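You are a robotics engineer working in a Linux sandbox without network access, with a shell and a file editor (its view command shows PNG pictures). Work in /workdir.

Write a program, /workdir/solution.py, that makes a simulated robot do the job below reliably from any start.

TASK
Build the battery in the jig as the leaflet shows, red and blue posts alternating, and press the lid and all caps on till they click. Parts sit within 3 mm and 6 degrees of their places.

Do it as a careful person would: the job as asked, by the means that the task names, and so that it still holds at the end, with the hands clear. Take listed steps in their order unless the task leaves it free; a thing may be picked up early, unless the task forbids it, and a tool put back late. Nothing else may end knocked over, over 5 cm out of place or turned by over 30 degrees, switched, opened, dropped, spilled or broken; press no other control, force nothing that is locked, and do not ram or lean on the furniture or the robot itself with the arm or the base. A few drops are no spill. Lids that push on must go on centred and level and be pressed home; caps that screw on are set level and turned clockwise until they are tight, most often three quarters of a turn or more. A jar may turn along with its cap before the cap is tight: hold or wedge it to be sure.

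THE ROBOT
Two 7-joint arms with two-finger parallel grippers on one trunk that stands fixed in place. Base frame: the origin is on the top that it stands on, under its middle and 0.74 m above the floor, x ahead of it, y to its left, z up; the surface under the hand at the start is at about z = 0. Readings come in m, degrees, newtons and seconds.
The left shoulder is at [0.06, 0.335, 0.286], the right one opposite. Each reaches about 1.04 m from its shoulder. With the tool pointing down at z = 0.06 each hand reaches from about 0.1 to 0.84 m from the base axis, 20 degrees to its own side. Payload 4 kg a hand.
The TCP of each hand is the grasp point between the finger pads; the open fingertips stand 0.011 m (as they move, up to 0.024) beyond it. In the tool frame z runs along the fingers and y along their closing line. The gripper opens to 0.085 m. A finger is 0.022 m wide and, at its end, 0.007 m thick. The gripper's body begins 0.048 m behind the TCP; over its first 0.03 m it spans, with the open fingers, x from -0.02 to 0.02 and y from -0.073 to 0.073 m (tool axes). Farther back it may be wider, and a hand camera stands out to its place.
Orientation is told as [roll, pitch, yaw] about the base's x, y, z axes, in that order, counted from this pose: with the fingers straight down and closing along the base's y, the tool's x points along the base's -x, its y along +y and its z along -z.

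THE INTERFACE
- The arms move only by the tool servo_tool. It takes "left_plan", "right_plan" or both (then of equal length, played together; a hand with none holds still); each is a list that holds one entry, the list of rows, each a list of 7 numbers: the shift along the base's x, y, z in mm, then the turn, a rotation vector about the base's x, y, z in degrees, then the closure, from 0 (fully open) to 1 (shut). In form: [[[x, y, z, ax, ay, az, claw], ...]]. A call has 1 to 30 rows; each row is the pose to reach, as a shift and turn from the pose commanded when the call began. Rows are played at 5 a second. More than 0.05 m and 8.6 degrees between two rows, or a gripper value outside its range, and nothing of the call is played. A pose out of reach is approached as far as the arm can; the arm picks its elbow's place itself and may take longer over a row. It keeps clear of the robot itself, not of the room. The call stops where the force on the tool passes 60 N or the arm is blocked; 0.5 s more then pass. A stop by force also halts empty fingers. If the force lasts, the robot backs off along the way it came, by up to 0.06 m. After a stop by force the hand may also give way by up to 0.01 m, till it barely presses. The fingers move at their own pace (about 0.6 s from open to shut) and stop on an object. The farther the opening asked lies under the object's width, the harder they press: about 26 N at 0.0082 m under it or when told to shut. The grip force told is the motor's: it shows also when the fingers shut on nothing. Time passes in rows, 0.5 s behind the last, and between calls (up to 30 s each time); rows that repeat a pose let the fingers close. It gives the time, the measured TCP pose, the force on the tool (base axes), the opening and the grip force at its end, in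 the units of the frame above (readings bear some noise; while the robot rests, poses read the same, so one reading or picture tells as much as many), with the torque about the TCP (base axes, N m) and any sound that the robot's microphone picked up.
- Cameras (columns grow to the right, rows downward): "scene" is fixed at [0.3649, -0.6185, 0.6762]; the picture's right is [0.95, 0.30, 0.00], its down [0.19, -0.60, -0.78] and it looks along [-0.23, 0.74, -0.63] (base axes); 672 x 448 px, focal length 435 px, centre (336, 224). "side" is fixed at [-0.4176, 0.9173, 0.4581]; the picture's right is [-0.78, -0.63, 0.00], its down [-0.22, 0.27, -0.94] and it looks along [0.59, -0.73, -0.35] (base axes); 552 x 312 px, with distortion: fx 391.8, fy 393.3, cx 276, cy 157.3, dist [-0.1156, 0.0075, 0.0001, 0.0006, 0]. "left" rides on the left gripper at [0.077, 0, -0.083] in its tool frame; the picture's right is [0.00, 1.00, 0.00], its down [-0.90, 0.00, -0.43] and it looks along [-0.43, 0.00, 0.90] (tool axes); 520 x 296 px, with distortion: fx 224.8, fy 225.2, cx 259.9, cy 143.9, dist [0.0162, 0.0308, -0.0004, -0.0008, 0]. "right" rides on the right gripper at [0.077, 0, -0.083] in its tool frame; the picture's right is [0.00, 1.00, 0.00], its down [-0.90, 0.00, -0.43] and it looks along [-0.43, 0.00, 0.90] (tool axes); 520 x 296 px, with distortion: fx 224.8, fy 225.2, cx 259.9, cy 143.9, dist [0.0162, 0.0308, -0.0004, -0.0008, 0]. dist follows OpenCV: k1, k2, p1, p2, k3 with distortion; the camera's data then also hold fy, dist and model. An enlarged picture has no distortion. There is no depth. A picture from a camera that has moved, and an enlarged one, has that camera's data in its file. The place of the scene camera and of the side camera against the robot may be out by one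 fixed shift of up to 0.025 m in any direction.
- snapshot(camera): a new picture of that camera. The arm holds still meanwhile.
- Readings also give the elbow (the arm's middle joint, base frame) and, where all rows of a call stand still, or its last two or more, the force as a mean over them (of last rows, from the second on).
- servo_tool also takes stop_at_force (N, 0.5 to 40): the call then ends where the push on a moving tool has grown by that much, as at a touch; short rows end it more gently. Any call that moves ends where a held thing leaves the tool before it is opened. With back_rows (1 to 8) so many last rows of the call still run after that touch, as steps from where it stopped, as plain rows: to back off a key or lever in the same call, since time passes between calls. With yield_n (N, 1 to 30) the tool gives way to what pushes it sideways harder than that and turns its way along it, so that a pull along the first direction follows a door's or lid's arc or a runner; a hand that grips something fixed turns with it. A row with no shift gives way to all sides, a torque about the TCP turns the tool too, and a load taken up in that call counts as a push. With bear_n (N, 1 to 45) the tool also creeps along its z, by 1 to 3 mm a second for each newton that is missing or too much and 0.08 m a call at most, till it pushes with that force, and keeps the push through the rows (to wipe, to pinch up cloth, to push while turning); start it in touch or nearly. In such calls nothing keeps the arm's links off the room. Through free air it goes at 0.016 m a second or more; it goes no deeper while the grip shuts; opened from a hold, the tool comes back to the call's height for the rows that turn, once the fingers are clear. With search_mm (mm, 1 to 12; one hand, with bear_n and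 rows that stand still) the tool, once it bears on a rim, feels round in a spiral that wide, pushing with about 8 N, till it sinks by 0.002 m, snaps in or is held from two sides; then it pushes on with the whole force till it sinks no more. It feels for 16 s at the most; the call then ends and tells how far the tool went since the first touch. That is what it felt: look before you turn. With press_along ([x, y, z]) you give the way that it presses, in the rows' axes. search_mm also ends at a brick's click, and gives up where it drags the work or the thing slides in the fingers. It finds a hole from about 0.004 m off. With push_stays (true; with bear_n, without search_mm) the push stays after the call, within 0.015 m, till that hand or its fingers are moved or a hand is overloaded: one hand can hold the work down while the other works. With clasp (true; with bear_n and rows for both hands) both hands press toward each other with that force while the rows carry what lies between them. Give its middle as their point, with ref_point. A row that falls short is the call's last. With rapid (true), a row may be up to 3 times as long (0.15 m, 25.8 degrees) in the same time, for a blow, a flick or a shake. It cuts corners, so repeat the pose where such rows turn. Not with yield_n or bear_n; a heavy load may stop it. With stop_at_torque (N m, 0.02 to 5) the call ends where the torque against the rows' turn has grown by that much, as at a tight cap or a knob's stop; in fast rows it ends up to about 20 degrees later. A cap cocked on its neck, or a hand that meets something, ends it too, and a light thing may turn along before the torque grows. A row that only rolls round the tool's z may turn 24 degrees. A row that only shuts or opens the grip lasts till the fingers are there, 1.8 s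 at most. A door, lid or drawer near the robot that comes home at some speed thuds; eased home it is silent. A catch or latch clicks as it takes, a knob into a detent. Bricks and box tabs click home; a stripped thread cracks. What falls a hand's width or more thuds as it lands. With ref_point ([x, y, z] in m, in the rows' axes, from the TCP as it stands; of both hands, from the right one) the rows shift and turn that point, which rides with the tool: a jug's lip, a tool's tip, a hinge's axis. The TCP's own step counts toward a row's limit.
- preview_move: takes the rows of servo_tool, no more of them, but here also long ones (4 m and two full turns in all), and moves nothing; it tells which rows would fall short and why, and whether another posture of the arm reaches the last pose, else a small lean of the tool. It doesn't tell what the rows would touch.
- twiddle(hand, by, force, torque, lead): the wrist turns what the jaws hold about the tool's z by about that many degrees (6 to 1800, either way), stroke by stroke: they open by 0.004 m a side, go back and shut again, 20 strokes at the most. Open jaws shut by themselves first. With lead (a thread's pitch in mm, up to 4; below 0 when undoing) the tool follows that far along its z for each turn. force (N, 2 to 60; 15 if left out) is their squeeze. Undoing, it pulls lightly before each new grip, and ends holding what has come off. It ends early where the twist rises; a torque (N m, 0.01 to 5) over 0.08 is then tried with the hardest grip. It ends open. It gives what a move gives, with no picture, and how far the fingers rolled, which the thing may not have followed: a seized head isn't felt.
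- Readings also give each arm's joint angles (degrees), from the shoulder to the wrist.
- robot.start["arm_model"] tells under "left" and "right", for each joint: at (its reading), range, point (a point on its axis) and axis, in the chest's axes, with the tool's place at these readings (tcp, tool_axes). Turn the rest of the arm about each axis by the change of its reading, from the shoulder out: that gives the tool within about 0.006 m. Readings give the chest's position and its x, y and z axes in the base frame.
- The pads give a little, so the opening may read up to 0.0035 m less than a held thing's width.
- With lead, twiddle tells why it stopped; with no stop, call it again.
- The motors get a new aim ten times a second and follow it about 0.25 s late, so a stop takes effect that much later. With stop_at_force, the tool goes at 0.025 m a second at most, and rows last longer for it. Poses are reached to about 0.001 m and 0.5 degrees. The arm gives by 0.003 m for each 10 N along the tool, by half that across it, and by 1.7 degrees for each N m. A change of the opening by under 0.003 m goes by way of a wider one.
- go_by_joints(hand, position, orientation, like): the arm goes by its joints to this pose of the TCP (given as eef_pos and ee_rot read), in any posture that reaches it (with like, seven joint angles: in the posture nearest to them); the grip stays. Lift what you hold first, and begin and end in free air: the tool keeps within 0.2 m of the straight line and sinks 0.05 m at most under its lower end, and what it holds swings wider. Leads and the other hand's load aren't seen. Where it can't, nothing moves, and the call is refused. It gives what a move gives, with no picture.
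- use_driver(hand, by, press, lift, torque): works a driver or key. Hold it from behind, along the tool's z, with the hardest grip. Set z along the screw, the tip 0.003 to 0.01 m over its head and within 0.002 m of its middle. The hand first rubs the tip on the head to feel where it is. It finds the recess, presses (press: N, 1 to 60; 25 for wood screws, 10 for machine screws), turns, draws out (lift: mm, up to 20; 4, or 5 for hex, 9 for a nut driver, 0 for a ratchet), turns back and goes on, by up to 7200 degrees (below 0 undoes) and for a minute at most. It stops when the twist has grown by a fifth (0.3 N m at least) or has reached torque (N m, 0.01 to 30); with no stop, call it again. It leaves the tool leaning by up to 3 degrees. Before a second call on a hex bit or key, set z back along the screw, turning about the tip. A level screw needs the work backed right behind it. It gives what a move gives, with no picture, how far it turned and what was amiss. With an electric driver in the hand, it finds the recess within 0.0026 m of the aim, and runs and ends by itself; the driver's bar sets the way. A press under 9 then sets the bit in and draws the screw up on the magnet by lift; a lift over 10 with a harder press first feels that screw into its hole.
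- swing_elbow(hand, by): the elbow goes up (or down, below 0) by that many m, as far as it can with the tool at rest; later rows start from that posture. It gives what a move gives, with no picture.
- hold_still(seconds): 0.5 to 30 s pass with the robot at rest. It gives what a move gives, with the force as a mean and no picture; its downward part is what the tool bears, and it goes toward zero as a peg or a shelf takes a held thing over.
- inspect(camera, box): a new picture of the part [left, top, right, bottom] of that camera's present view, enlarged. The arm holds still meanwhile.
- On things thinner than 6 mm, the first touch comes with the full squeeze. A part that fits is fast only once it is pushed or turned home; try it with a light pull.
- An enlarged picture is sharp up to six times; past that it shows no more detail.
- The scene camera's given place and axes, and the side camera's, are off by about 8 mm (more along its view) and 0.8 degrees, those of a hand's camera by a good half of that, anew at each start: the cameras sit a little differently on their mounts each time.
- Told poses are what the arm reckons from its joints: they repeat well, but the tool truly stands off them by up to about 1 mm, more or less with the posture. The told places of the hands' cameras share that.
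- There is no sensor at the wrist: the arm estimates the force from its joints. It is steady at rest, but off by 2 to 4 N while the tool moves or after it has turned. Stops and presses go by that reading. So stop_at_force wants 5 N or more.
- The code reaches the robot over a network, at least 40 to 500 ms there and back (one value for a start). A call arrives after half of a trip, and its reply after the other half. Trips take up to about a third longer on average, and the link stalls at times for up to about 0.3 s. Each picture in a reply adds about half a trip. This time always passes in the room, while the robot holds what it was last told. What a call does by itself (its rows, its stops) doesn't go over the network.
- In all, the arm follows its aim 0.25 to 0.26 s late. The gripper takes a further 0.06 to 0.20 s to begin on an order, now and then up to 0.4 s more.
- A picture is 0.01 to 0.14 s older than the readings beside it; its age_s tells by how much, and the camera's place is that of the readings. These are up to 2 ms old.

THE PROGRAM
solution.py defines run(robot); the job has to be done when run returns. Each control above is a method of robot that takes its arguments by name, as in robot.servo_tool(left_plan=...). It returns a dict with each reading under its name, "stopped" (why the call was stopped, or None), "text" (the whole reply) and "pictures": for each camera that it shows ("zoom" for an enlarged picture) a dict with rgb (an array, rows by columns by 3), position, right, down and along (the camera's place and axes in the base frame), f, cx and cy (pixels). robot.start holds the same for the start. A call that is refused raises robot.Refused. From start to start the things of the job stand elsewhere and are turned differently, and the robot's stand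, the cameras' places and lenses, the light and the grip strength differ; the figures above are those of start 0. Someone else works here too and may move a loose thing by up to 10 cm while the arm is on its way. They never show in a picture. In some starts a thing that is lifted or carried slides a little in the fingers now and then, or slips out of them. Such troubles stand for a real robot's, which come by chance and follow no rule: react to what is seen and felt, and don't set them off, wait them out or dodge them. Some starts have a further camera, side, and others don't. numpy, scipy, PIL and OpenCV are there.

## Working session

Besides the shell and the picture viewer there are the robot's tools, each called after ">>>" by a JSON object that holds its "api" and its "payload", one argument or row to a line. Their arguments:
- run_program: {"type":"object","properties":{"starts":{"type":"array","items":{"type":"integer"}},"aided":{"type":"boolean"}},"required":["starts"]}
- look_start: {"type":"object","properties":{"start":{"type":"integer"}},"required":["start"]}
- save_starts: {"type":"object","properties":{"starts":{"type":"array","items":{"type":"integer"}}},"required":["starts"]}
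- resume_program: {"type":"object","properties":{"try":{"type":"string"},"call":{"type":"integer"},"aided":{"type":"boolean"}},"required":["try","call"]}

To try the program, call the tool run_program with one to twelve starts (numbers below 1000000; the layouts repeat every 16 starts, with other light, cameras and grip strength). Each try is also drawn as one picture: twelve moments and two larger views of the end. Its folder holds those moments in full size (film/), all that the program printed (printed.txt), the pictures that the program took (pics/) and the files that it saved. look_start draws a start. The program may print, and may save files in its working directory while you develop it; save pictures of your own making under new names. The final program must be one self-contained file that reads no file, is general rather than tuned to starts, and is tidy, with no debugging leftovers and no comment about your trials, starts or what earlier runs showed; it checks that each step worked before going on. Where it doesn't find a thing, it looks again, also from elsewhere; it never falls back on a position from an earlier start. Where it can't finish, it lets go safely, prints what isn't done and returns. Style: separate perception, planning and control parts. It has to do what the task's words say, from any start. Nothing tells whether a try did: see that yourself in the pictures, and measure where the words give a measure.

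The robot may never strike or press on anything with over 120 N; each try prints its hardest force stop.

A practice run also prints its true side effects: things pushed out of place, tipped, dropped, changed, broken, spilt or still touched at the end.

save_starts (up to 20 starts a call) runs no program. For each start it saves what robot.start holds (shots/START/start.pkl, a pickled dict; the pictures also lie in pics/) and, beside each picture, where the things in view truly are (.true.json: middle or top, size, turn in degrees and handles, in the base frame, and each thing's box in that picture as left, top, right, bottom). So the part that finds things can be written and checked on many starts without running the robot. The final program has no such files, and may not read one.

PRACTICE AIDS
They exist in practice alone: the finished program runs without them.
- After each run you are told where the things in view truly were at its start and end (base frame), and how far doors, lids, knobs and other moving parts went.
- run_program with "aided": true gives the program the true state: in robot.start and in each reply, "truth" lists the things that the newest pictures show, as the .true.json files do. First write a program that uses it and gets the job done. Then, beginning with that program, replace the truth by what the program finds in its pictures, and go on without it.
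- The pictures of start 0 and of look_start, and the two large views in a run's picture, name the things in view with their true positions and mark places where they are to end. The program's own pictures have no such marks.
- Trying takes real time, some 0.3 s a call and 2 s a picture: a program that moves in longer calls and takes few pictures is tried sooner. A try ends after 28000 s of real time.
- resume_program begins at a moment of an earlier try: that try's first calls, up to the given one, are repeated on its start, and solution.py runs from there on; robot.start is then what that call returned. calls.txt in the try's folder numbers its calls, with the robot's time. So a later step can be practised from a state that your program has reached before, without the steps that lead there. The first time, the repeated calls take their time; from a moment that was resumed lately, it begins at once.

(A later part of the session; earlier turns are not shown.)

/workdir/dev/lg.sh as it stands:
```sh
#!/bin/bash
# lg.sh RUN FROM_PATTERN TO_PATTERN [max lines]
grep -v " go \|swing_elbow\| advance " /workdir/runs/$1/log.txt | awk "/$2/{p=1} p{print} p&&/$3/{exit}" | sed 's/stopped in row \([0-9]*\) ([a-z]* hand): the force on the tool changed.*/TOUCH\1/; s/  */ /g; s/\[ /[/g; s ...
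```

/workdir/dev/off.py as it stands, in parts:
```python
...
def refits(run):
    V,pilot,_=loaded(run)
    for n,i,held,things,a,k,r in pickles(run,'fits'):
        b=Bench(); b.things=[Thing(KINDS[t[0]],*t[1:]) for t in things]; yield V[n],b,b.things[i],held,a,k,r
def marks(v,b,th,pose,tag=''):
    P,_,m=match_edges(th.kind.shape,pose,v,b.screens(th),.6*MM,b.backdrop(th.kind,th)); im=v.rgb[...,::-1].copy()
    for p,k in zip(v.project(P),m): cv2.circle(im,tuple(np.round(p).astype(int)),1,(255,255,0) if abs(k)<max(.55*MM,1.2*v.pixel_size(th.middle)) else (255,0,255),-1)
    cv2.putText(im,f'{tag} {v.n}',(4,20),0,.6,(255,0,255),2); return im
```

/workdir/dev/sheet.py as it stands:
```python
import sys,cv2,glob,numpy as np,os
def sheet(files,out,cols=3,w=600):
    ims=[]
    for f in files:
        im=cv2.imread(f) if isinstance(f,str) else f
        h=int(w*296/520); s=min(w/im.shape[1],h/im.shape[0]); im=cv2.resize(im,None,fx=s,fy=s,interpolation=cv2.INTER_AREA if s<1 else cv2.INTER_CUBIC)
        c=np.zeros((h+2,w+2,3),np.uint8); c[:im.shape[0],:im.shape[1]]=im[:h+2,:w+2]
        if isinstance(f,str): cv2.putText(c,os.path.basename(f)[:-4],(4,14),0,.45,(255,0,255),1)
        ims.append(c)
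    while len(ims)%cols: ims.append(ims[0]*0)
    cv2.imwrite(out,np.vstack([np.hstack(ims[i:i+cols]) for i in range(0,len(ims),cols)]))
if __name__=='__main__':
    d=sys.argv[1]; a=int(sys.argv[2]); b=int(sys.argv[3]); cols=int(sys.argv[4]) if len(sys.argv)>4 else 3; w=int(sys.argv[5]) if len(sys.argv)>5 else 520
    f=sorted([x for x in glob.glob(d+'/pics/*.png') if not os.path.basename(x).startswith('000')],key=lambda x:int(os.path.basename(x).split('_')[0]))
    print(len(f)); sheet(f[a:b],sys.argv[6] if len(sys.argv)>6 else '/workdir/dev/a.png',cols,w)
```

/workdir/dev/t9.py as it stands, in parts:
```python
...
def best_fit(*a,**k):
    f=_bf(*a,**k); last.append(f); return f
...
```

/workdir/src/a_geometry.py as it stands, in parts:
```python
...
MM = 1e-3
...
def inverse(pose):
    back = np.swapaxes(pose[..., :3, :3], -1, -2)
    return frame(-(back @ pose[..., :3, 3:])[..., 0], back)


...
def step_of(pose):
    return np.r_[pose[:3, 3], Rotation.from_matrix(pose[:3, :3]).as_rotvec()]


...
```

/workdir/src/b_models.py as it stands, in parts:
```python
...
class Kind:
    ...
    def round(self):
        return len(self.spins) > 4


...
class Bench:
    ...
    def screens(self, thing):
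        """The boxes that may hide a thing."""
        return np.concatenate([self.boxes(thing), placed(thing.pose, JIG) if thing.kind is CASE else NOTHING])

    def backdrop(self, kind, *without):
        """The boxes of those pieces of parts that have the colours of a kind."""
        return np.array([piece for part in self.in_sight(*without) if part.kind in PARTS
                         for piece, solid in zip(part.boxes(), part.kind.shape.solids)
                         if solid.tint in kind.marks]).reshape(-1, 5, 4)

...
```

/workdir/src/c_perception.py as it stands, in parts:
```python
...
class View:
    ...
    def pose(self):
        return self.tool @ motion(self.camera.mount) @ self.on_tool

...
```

>>> {"api": "resume_program", "payload": {
  "try": "021_start25",
  "call": 636
}}

```text
start 25: the program ran to its end; ended at 2049 s after 123 calls; force stops 0; side effects: none; picture: runs/022_start25/film.png
truly, at the start (base frame, m): plate group middle [0.17, 0.31, 0.05], turned -90.0 degrees; plate group middle [0.17, 0.262, 0.05], turned -90.0 degrees; plate group middle [0.17, 0.214, 0.05], turned -90.0 degrees; plate group middle [0.17, 0.166, 0.05], turned -90.0 degrees; plate group middle [0.17, 0.118, 0.05], turned -90.0 degrees; plate group middle [0.17, 0.07, 0.05], turned -90.0 degrees; cell link middle [0.144, -0.225, 0.008], turned 172.0 degrees; cell link middle [0.307, 0.057, 0.005], turned -12.0 degrees; cell link middle [0.042, -0.127, 0.005], turned -58.0 degrees; cell link middle [0.225, -0.232, 0.008], turned 178.0 degrees; cell link middle [0.32, -0.098, 0.005], turned -60.0 degrees; battery lid middle [0.348, -0.52, 0.02], turned 120.0 degrees; vent cap middle [0.281, -0.163, 0.011], turned 149.0 degrees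; vent cap middle [0.024, -0.461, 0.011], turned 4.0 degrees; vent cap middle [0.347, -0.232, 0.011], turned 98.0 degrees; vent cap middle [0.139, -0.307, 0.017], turned 99.0 degrees
truly, at the end (base frame, m): plate group middle [0.201, -0.162, 0.055], turned 90.0 degrees; plate group middle [0.201, -0.113, 0.055], turned 90.0 degrees; plate group middle [0.201, -0.064, 0.055], turned 90.0 degrees; plate group middle [0.2, -0.138, 0.055], turned -90.0 degrees; plate group middle [0.201, -0.088, 0.055], turned -90.0 degrees; plate group middle [0.2, -0.039, 0.055], turned -90.0 degrees; cell link middle [0.178, -0.124, 0.091], turned -90.0 degrees; cell link middle [0.223, -0.051, 0.091], turned -89.0 degrees; cell link middle [0.178, -0.076, 0.091], turned -90.0 degrees; cell link middle [0.222, -0.15, 0.091], turned -90.0 degrees; battery lid middle [0.201, -0.101, 0.097], turned -90.0 degrees; vent cap middle [0.207, -0.064, 0.118], turned 119.0 degrees; vent cap middle [0.207, -0.138, 0.118], turned 162.0 degrees; vent cap middle [0.207, -0.04, 0.118], turned 90.0 degrees; vent cap middle [0.207, -0.113, 0.118], turned 23.0 degrees; vent cap middle [0.207, -0.089, 0.118], turned 28.0 degrees
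[ WARN:0@1962.416] global loadsave.cpp:1617 imencodeWithMetadata Unsupported depth image for selected encoder is fallbacked to CV_8U.
```

>>> {"api": "resume_program", "payload": {
  "try": "021_start24",
  "call": 435
}}

```text
start 24: the program ran to its end; ended at 1231 s after 103 calls; force stops 0; side effects: none; picture: runs/023_start24/film.png
truly, at the start (base frame, m): plate group middle [0.17, 0.61, 0.05], turned -90.0 degrees; plate group middle [0.17, 0.562, 0.05], turned -90.0 degrees; plate group middle [0.17, 0.514, 0.05], turned -90.0 degrees; plate group middle [0.17, 0.466, 0.05], turned -90.0 degrees; plate group middle [0.17, 0.418, 0.05], turned -90.0 degrees; plate group middle [0.17, 0.37, 0.05], turned -90.0 degrees; cell link middle [0.023, -0.202, 0.005], turned -153.0 degrees; cell link middle [0.307, 0.201, 0.005], turned -87.0 degrees; cell link middle [0.004, -0.148, 0.005], turned -37.0 degrees; cell link middle [0.154, -0.254, 0.008], turned -80.0 degrees; cell link middle [0.353, -0.059, 0.005], turned 155.0 degrees; battery lid middle [0.375, -0.213, 0.02], turned 10.0 degrees; vent cap middle [0.263, 0.033, 0.017], turned -71.0 degrees; vent cap middle [0.057, 0.193, 0.011], turned -100.0 degrees; vent cap middle [0.224, -0.066, 0.011], turned 27.0 degrees; vent cap middle [0.004, 0.115, 0.011], turned 113.0 degrees
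truly, at the end (base frame, m): plate group middle [0.2, 0.262, 0.055], turned -90.0 degrees; plate group middle [0.201, 0.212, 0.055], turned -90.0 degrees; plate group middle [0.201, 0.163, 0.055], turned -89.0 degrees; plate group middle [0.2, 0.237, 0.055], turned 90.0 degrees; plate group middle [0.2, 0.188, 0.055], turned 90.0 degrees; plate group middle [0.201, 0.139, 0.055], turned 90.0 degrees; cell link middle [0.178, 0.176, 0.091], turned -90.0 degrees; cell link middle [0.178, 0.225, 0.091], turned 90.0 degrees; cell link middle [0.222, 0.25, 0.091], turned -89.0 degrees; battery lid middle [0.2, 0.2, 0.098], turned -90.0 degrees; vent cap middle [0.206, 0.237, 0.118], turned -115.0 degrees; vent cap middle [0.019, 0.278, 0.009], turned -156.0 degrees; vent cap middle [0.207, 0.188, 0.118], turned 49.0 degrees; vent cap middle [0.207, 0.212, 0.118], turned 86.0 degrees; vent cap middle [0.207, 0.163, 0.118], turned -58.0 degrees; vent cap middle [0.206, 0.261, 0.118], turned -158.0 degrees
[ WARN:0@757.620] global loadsave.cpp:1617 imencodeWithMetadata Unsupported depth image for selected encoder is fallbacked to CV_8U.
vent cap of cell 6: the left arm finds no way
vent cap of cell 6: the left arm finds no way
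vent cap of cell 6: the left arm finds no way
vent cap of cell 6: the left arm finds no way
vent cap of cell 6: the left arm finds no way
vent cap of cell 6: the left arm finds no way
vent cap of cell 6: the left arm finds no way
vent cap of cell 6: the left arm finds no way
vent cap of cell 6: the left arm finds no way
vent cap of cell 6: the left arm finds no way
vent cap of cell 6: the left arm finds no way
vent cap of cell 6: the left arm finds no way
vent cap of cell 6: the left arm finds no way
vent cap of cell 6: the left arm finds no way
vent cap of cell 6: the left arm finds no way
vent cap of cell 6: the left arm finds no way
vent cap of cell 6: the left arm finds no way
vent cap of cell 6: the left arm finds no way
vent cap of cell 6: the left arm finds no way
vent cap of cell 6: the left arm finds no way
vent cap of cell 6: the left arm finds no way
vent cap of cell 6: the left arm finds no way
vent cap of cell 6: the left arm finds no way
vent cap of cell 6: the left arm finds no way
vent cap of cell 6: the left arm finds no way
vent cap of cell 6: the left arm finds no way
vent cap of cell 6: the left arm finds no way
vent cap of cell 6: the left arm finds no way
vent cap of cell 6: the left arm finds no way
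vent cap of cell 6: the left arm finds no way
Stopped: the vent cap of cell 6 does not go in. Not done: vent cap of cell 6, red terminal cap, blue terminal cap.
```

```bash
cd /workdir; grep "POKE\|PUSH\|PULL\|WAIT\|heard\|clicks" runs/022_start25/log.txt | sed 's/stopped in row \([0-9]*\).*/STOP\1/; s/  */ /g' | cut -c1-110 | awk '/PUSH [0-9]* None [a-zA-Z]/{printf "%s%s ", $4, ($6=="None"?"(nostop)":""); next} {print}'; W=150 bash dev/lg.sh 023_start24 "DONE vent cap of cell 5" "XXX" 6
```

```text
0s #636 POKE lid [200.3 -99.4 76.8 yaw -0.1 tilt 0.0] 1.3010941436229342
8 12 16 20 24 28 32 36 40(nostop) 1645s #649 POKE vent cap [206.6 -36.6 117.2 yaw -75.1 tilt 0.0] 0.0858955078367995
1656s #653 reply [0.2063, -0.037, 0.1543] F [-1.7, 2.8, 0.6] w 0.0 heard: snap | STOP13
1656s #653 PUSH 12 snap STOP13
16 1664s #655 reply [0.2067, -0.0369, 0.1541] F [0.0, -0.9, 3.5] w 0.0 heard: pop | STOP14
1664s #655 PUSH 20 pop STOP14
24 28 32 36 40(nostop) 1700s #662 POKE lid [200.3 -99.4 76.8 yaw -0.1 tilt 0.0] 1.2923119559754341
1705s #664 reply [0.1812, -0.0996, 0.1408] F [-1.2, -0.4, -0.4] w 0.0 heard: snap | STOP10
8 12 16 20 24 28 32 1744s #673 POKE vent cap [205.6 -110.9 117.1 yaw 104.9 tilt 0.0] 0.18162413595192806
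20 30 1770s #678 reply [0.2061, -0.1118, 0.1523] F [-2.4, 8.4, 31.7] w 0.0 heard: pop
1770s #678 PUSH 40 pop None
1772s #679 reply [0.2056, -0.1108, 0.2029] F [1.2, -0.7, 0.0] w 0.0 heard: snap
1775s #680 POKE blue terminal cap [170.3 -161.3 114.1 yaw 59.9 tilt 0.0] 0.08210403458479132
16 20 24 28 32 36(nostop) 40(nostop) 1828s #691 POKE lid [200.3 -99.4 76.8 yaw -0.1 tilt 0.0] 1.3984702445968278
8 12 16 20 24 28 32 1870s #702 PULL vent cap [206.3 -86.3 118.6 yaw -0.1 tilt 0.0] 1.0985523612652843
1882s #706 reply [0.2068, -0.0869, 0.1451] F [0.9, 0.7, 1.4] w 0.018 heard: pop | STOP6
1882s #706 PULLING 5 pop STOP6
5 1887s #708 WAIT None
7 1893s #710 WAIT None
1896s #711 reply [0.2068, -0.0868, 0.144] F [-0.7, -0.5, -1.1] w 0.018 heard: snap | STOP11
1896s #711 PUSH 9 snap STOP11
1899s #712 WAIT None
12 1905s #714 WAIT None
15 1912s #716 WAIT None
18 1919s #718 WAIT None
22 1928s #720 WAIT None
1931s #722 POKE vent cap [206.3 -86.3 118.6 yaw -0.1 tilt 0.0] 0.06750285474813922
8 12 16 20 1956s #730 PULL blue terminal cap [170.3 -161.3 114.1 yaw 59.9 tilt 0.0] 1.3626085484408232
1967s #734 PULLING 5 None STOP5
1970s #735 reply [0.1751, -0.1589, 0.1383] F [-0.7, -1.3, 0.4] w 0.0187 heard: pop
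1970s #735 PULLING 8 pop None
5 1977s #737 WAIT None
7 1983s #739 WAIT None
1986s #740 reply [0.1751, -0.1594, 0.1323] F [0.3, 0.8, 0.4] w 0.0187 heard: snap | STOP11
1986s #740 PUSH 9 snap STOP11
1989s #741 WAIT None
12 1996s #743 WAIT None
15 2002s #745 WAIT None
18 2010s #747 WAIT None
22 2018s #749 WAIT None
2022s #751 POKE blue terminal cap [170.3 -161.3 114.1 yaw 59.9 tilt 0.0] 0.0970017168881129
8 12 16 20 2048s #759 clicks 9
1216s #535 fill DONE vent cap of cell 5 clicks 6 cpu 2.3
1231s #538 TROUBLE the left arm finds no way 
1231s #538 TROUBLE the left arm finds no way 
1231s #538 TROUBLE the left arm finds no way 
1231s #538 TROUBLE the left arm finds no way 
1231s #538 TROUBLE the left arm finds no way 
```

```bash
cd /workdir && W=165 bash dev/lg.sh 021_start20 "DONE plate group in cell 4" "DONE plate group in cell 6" 60; echo; W=165 bash dev/lg.sh 021_start27 "DONE plate group in cell 4" "DONE plate group in cell 6" 50
```

```text
666s #297 fill DONE plate group in cell 4 clicks 0 cpu 13.5
666s #297 take left plate group [170.0 369.7 6.0 yaw 0.3 tilt 0.0] w 53 lean 45 in tool [-64.2 0. 73. ]
687s #303 refit plate group sup 0.87 [169.2 368.6 5.7 yaw 0.0 tilt 0.2] moved [-0.8 -1.1 -0.3] [-0.3 0.2 0.1] 
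693s #305 set_fingers 0.0 -> 52.0 F [0.2, -1.1, 0.4] 
697s #306 put left seat [200.3 137.9 12.0 yaw -179.9 tilt 0.0] lean 45
708s #309 refit held plate group sup 0.68 [200.6 150.7 108.2 yaw -179.7 tilt 10.3] moved [0.9 12.3 -0.3] [-0. 10.1 -0.7] 
708s #310 refit case sup 0.96 [200.8 199.5 1.2 yaw 0.1 tilt 0.0] moved [0.6 0.1 1.2] [-0. 0. 0.] 
708s #310 put left seat [200.3 137.9 12.0 yaw -179.9 tilt 0.0] lean 35
710s #312 refit held plate group sup 0.65 [201.6 137.7 107.5 yaw -179.2 tilt 0.7] moved [0. 0.1 -0.6] [-0.1 -0.1 -0.6] 
710s #313 refit case sup 0.96 [200.5 199.7 1.0 yaw 0.1 tilt 0.0] moved [0.3 0.3 1. ] [-0. -0. 0.] 
714s #315 reply [0.2012, 0.1375, 0.1799] F [-0.1, 0.9, -3.1] w 0.052 TOUCH3
731s #316 reply [0.2039, 0.1391, 0.1799] F [-6.0, -0.7, 4.5] w 0.052 the left tool went since the first touch: [0.0023, 0.0027, 0.0003]
731s #316 TROUBLE the part came down on something 
732s #317 put left seat [200.3 137.9 12.0 yaw -179.9 tilt 0.0] lean 35
734s #319 refit held plate group sup 0.76 [202.2 136.2 108.7 yaw -178.3 tilt 1.3] moved [1.6 -1.4 0.6] [-0.1 -0.5 -1.9] 
734s #320 refit case sup 0.97 [201.0 199.2 1.0 yaw 0.4 tilt 0.0] moved [0.8 -0.2 0.9] [0.2 -0. -0.2] 
737s #322 reply [0.2021, 0.137, 0.1798] F [0.4, -0.6, -3.6] w 0.052 TOUCH3
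754s #323 reply [0.203, 0.1338, 0.1781] F [1.2, -1.6, 4.4] w 0.0516 the left tool went since the first touch: [0.0012, -0.0027, -0.0012]
754s #323 TROUBLE the part came down on something 
756s #324 put left bench [280.0 -64.4 4.0 yaw 135.0 tilt 0.0] lean 36
765s #326 refit held plate group sup 0.74 [282.4 -64.5 99.5 yaw 136.5 tilt 1.6] moved [1.6 -0.6 -0.6] [-0. 0.2 -2.2] 
772s #328 reply [0.2802, -0.0671, 0.1007] F [-0.2, -0.7, -2.5] w 0.0516 TOUCH16
772s #328 lower off [-0.2 -0.3 -3.1] 
773s #329 set_fingers 60.6 -> 60.8 F [-0.7, -0.3, 0.2] 
775s #331 refit plate group sup 0.94 [284.9 -58.5 -0.2 yaw 138.1 tilt 0.1] moved [4.9 5.8 -0.2] [1.7 -0.2 -2.6] 
775s #331 take left plate group [284.8 -58.4 0.0 yaw 138.1 tilt 0.0] w 53 lean 15 in tool [-20.6 0. 93.6]
778s #333 refit plate group sup 0.91 [284.7 -58.5 -0.2 yaw 138.2 tilt 0.2] moved [-0.1 -0.1 -0.2] [-0.1 0.1 -0.1] 
783s #335 set_fingers 0.0 -> 52.0 F [-0.3, -0.1, 1.0] 
788s #336 put left seat [200.3 137.9 12.0 yaw -179.9 tilt 0.0] lean 15
790s #338 refit held plate group sup 0.82 [199.4 137.7 107.5 yaw 179.8 tilt 0.6] moved [-0. -0.8 -1.3] [-0.2 0.2 -0.2] 
790s #339 refit case sup 1.00 [200.2 199.4 1.2 yaw 0.3 tilt 0.0] moved [0.1 0. 1.2] [0. -0. -0.1] 
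797s #341 reply [0.2007, 0.1344, 0.1075] F [-0.6, -0.9, -3.6] w 0.052 TOUCH15
797s #341 lower off [-0.2 -0.2 -2.5] 
798s #342 set_fingers 61.0 -> 61.2 F [-0.4, 0.0, -0.3] 
800s #344 refit plate group sup 0.89 [200.6 138.6 13.0 yaw -179.8 tilt 0.1] moved [0.1 0.7 1. ] [-0. 0.1 0.1] 
800s #344 fill DONE plate group in cell 6 clicks 0 cpu 9.1

514s #242 fill DONE plate group in cell 4 clicks 0 cpu 1.2
514s #242 take left plate group [169.7 370.5 6.0 yaw 0.0 tilt 0.0] w 53 lean 45 in tool [-64.2 0. 73. ]
524s #245 refit plate group sup 0.80 [170.3 369.4 5.8 yaw 0.0 tilt 0.2] moved [0.6 -1.1 -0.2] [-0.1 0.2 -0. ] 
529s #247 set_fingers 0.0 -> 52.0 F [-0.4, 0.3, -0.3] 
534s #248 put left seat [199.8 138.9 12.2 yaw 180.0 tilt 0.0] lean 45
544s #251 refit held plate group sup 0.63 NONE moved [0. 0. 0.] [-0. -0. 0.] 
544s #251 TROUBLE the part does not show in the fingers as it should 
544s #251 put left seat [199.8 138.9 12.2 yaw 180.0 tilt 0.0] lean 45
549s #253 refit held plate group sup 0.66 NONE moved [0. 0. 0.] [0. 0. -0.] 
549s #253 TROUBLE the part does not show in the fingers as it should 
549s #253 put left bench [440.0 -57.6 4.0 yaw 135.0 tilt 0.0] lean 45
561s #255 refit held plate group sup 0.70 [460.9 -36.4 106.0 yaw 135.4 tilt 24.1] moved [20.9 22.1 6.1] [0.5 24. 0. ] 
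561s #255 put left bench [440.0 -57.6 4.0 yaw 180.0 tilt 0.0] lean 21
569s #257 refit held plate group sup 0.83 [440.7 -57.0 98.9 yaw -179.8 tilt 0.3] moved [0.3 -0.5 -0.7] [-0.2 0. -0. ] 
576s #259 reply [0.44, -0.0542, 0.0978] F [-0.6, 2.1, -3.5] w 0.052 TOUCH17
576s #259 lower off [-0.1 -0.2 -4.8] 
578s #260 set_fingers 61.0 -> 61.2 F [-0.3, 2.4, -0.9] 
579s #262 refit plate group sup 0.85 [440.2 -57.6 -0.2 yaw 179.8 tilt 0.2] moved [0.2 0. -0.2] [-0.1 0.1 0.1] 
579s #262 take left plate group [440.1 -57.7 0.0 yaw 179.8 tilt 0.0] w 53 lean 15 in tool [-20.6 0. 93.6]
581s #264 refit plate group sup 0.87 [440.4 -58.1 -0.2 yaw 179.8 tilt 0.1] moved [0.3 -0.5 -0.2] [-0.1 -0.1 0. ] 
586s #266 set_fingers 0.0 -> 52.0 F [-0.2, -1.3, -0.2] 
591s #267 put left seat [199.8 138.9 12.2 yaw 180.0 tilt 0.0] lean 15
594s #269 refit held plate group sup 0.79 [199.6 138.9 106.4 yaw -179.6 tilt 0.2] moved [-0.2 0.7 -2.2] [0. 0.5 -0.2] 
594s #270 refit case sup 1.00 [200.2 200.4 1.0 yaw 0.0 tilt 0.0] moved [0.4 -0. 0.8] [0. -0. -0.] 
601s #272 reply [0.2004, 0.1348, 0.1085] F [1.0, 0.9, -2.7] w 0.052 TOUCH15
601s #272 lower off [0.2 -0.1 -2.9] 
602s #273 set_fingers 61.0 -> 61.2 F [1.0, 1.4, 0.2] 
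604s #275 refit plate group sup 0.87 [200.2 138.4 10.8 yaw 179.9 tilt 0.1] moved [-0.1 -0.5 -0.1] [-0. 0.1 0.2] 
604s #275 fill DONE plate group in cell 6 clicks 0 cpu 20.1
```

```bash
cd /workdir && cat > dev/t14.py <<'E'
import sys; sys.path.insert(0,'dev')
from off import *
ims=[]
for run,ns in eval(sys.argv[1]).items():
    for v,b,th,held,a,k,r in refits(run):
        if v.n in ns: ims.append(marks(v,b,th,th.pose if r is None else r,run[-2:]))
sheet(ims,'/tmp/a.png',3,520)
E
python3 dev/t14.py "{'021_start20':(309,312,319,326),'021_start27':(251,253)}"
```

```text
(no output)
```

View /tmp/a.png

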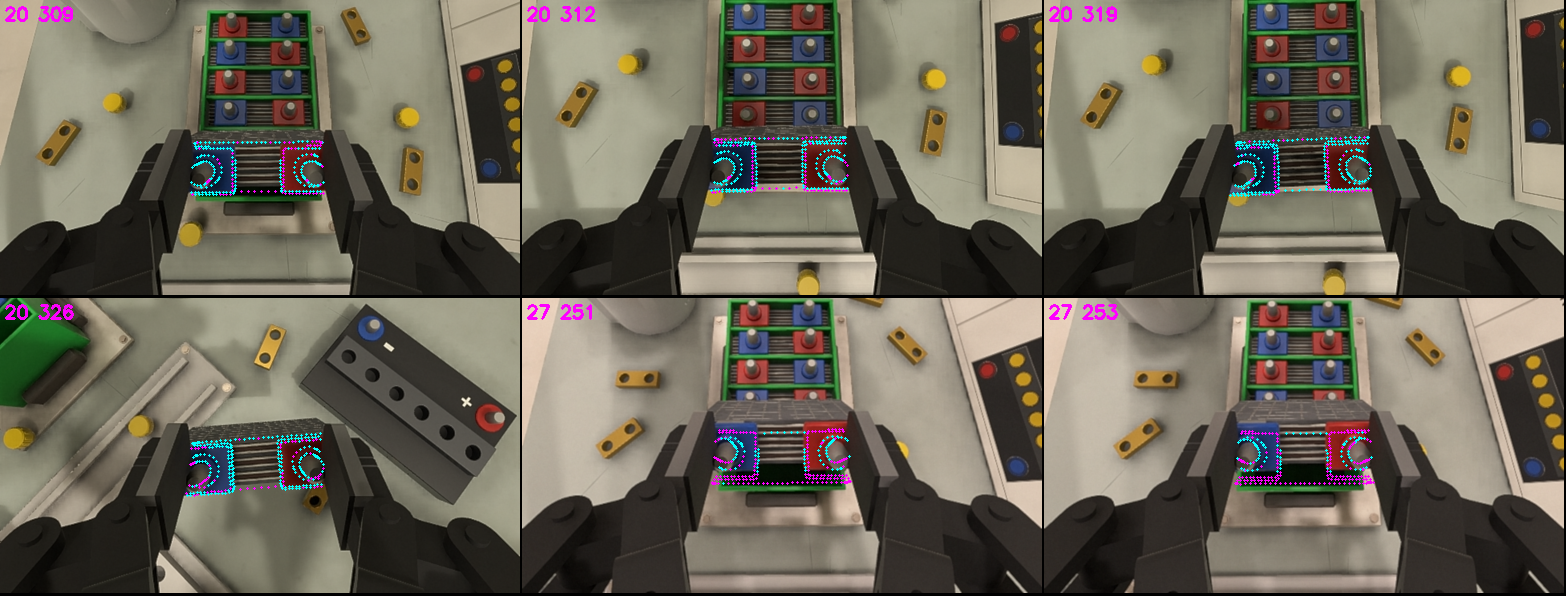

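```bash
cd /workdir && cat dev/t9.py; cat > dev/t15.py <<'E'
import sys; sys.path.insert(0,'dev')
from off import *
ims=[]
for run,ns in eval(sys.argv[1]).items():
    for v,b,th,held,a,k,r in refits(run):
        if v.n in ns:
            likely,freedom,about,possible=a; out=[]
            for poses,keep in ((likely,3),(possible,3),(possible,8),(possible,30)):
                t=time.time(); f=best_fit(th.kind.shape,poses,[v],b.screens(th),5*MM,keep=keep,freedom=freedom,about=about,backdrop=b.backdrop(th.kind,th))
                d=step_of(inverse(about)@f.pose@inverse(th.pose)@about); print(run,v.n,len(poses),keep,round(f.support,2),(d[:3]*1e3).round(1),np.degrees(d[3:]).round(1),round(time.time()-t,1))
            ims.append(marks(v,b,th,f.pose,run[-2:])[90:230,140:380])
sheet(ims,'/tmp/a.png',3,520)
E
python3 dev/t15.py "{'021_start20':(309,312,319,326),'021_start27':(251,253)}"
```

```text
# redo the recorded checks with the present code; list weak or changed ones
exec(open('/workdir/dev/off.py').read())
_bf=best_fit; last=[]
def best_fit(*a,**k):
    f=_bf(*a,**k); last.append(f); return f
class P:
    def look(s,*a): return s.v
class A: pass
ims=[]; sups={}
for run in sys.argv[1:]:
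    for v,b,th,held,a,k,r in refits(run):
        if th.kind is CASE or a[1][0]==3*MM: continue
        p=P(); p.v=v; sc=Scout(p,b); arm=A(); arm.tool=v.tool; arm.width=v.width; arm.load=th; last.clear(); old=th.pose
        try: ok=sc.check_hold(arm) if held else sc.check(arm,th,*a[0][1:]) is None
        except Lost: ok=False
        sups.setdefault((th.kind.name[-8:],held),[]).append(last[0].support)
        if not ok or r is None or last[0].support<.68:
            print(run,v.n,th.kind.name,'held'*held,[round(float(f.support),2) for f in last],'was','NONE' if r is None else 'ok',((th.pose-old)[:3,3]*1e3).round(1),round(turn_between(old,th.pose)))
            ims.append(marks(v,b,th,last[-1].pose,run[9:]))
for k,s in sups.items(): print(k,len(s),np.percentile(s,[0,10,50]).round(2))
if ims: sheet(ims[:12],'/workdir/dev/a.png',3,480)
021_start20 309 1 3 0.65 [-2.5  0.1 -1.4] [ 0.  10.1 -0.7] 0.0
021_start20 309 514 3 0.79 [-3.   0.1 -4.4] [ 0.2 19.2 -0.9] 4.0
021_start20 309 514 8 0.81 [-4.3  0.2 -2. ] [ 0.3 17.9 -0.6] 4.4
021_start20 309 514 30 0.81 [-4.3  0.2 -2. ] [ 0.3 17.9 -0.6] 7.4
021_start20 312 1 3 0.66 [-0.1 -0.6  0.6] [-0.1 -0.1 -0.6] 0.1
021_start20 312 514 3 0.79 [-1.5 -0.5 -0.5] [ 0.2  6.4 -0.6] 6.0
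021_start20 312 514 8 0.79 [-1.5 -0.5 -0.5] [ 0.2  6.4 -0.6] 4.4
021_start20 312 514 30 0.82 [-0.9 -0.5  0.6] [ 0.4  2.1 -0.4] 4.8
021_start20 319 1 3 0.74 [-0.2 -0.6 -0.8] [-0.7 -0.6 -2.1] 0.0
021_start20 319 514 3 0.67 [-1.3 -0.1  0.5] [ 0.6 -1.4 -1.6] 3.9
021_start20 319 514 8 0.74 [-0.2 -0.6 -0.8] [-0.7 -0.6 -2.1] 3.7
021_start20 319 514 30 0.78 [-1.2 -0.2 -3.5] [ 0.6  7.6 -2.1] 6.9
021_start20 326 1 3 0.63 [ 0.2 -0.6  0.9] [ 0.9 -1.1 -2.2] 0.0
021_start20 326 514 3 0.85 [-1.2  0.3 -2.1] [ 2.8  8.3 -0.8] 3.9
021_start20 326 514 8 0.85 [-0.8  0.4 -2.6] [ 2.9  8.3 -0.6] 4.3
021_start20 326 514 30 0.86 [-0.3  0.4 -3.2] [ 2.9  8.2 -0.6] 5.7
021_start27 251 1 3 0.52 [ 2.6 -0.4  1.6] [ 0.2 -3.1 -0.2] 0.0
021_start27 251 514 3 0.63 [-3.2 -0.2 -6.6] [ 0.3 30.8 -0. ] 4.2
021_start27 251 514 8 0.65 [-3.2 -0.3 -3.7] [ 0.3 24.4 -0.1] 5.1
021_start27 251 514 30 0.65 [-3.2 -0.3 -3.7] [ 0.3 24.4 -0.1] 5.7
021_start27 253 1 3 0.41 [ 0.1 -0.4  0.2] [ 0.  -1.1  0.3] 0.0
021_start27 253 514 3 0.65 [-3.  -0.4 -6.1] [ 0.1 30.4  0.1] 4.2
021_start27 253 514 8 0.66 [-2.9 -0.4 -3.5] [ 0.6 24.5  0.2] 5.2
021_start27 253 514 30 0.7 [-4.4 -0.3 -0.7] [ 0.1 24.5  0.2] 6.1
```

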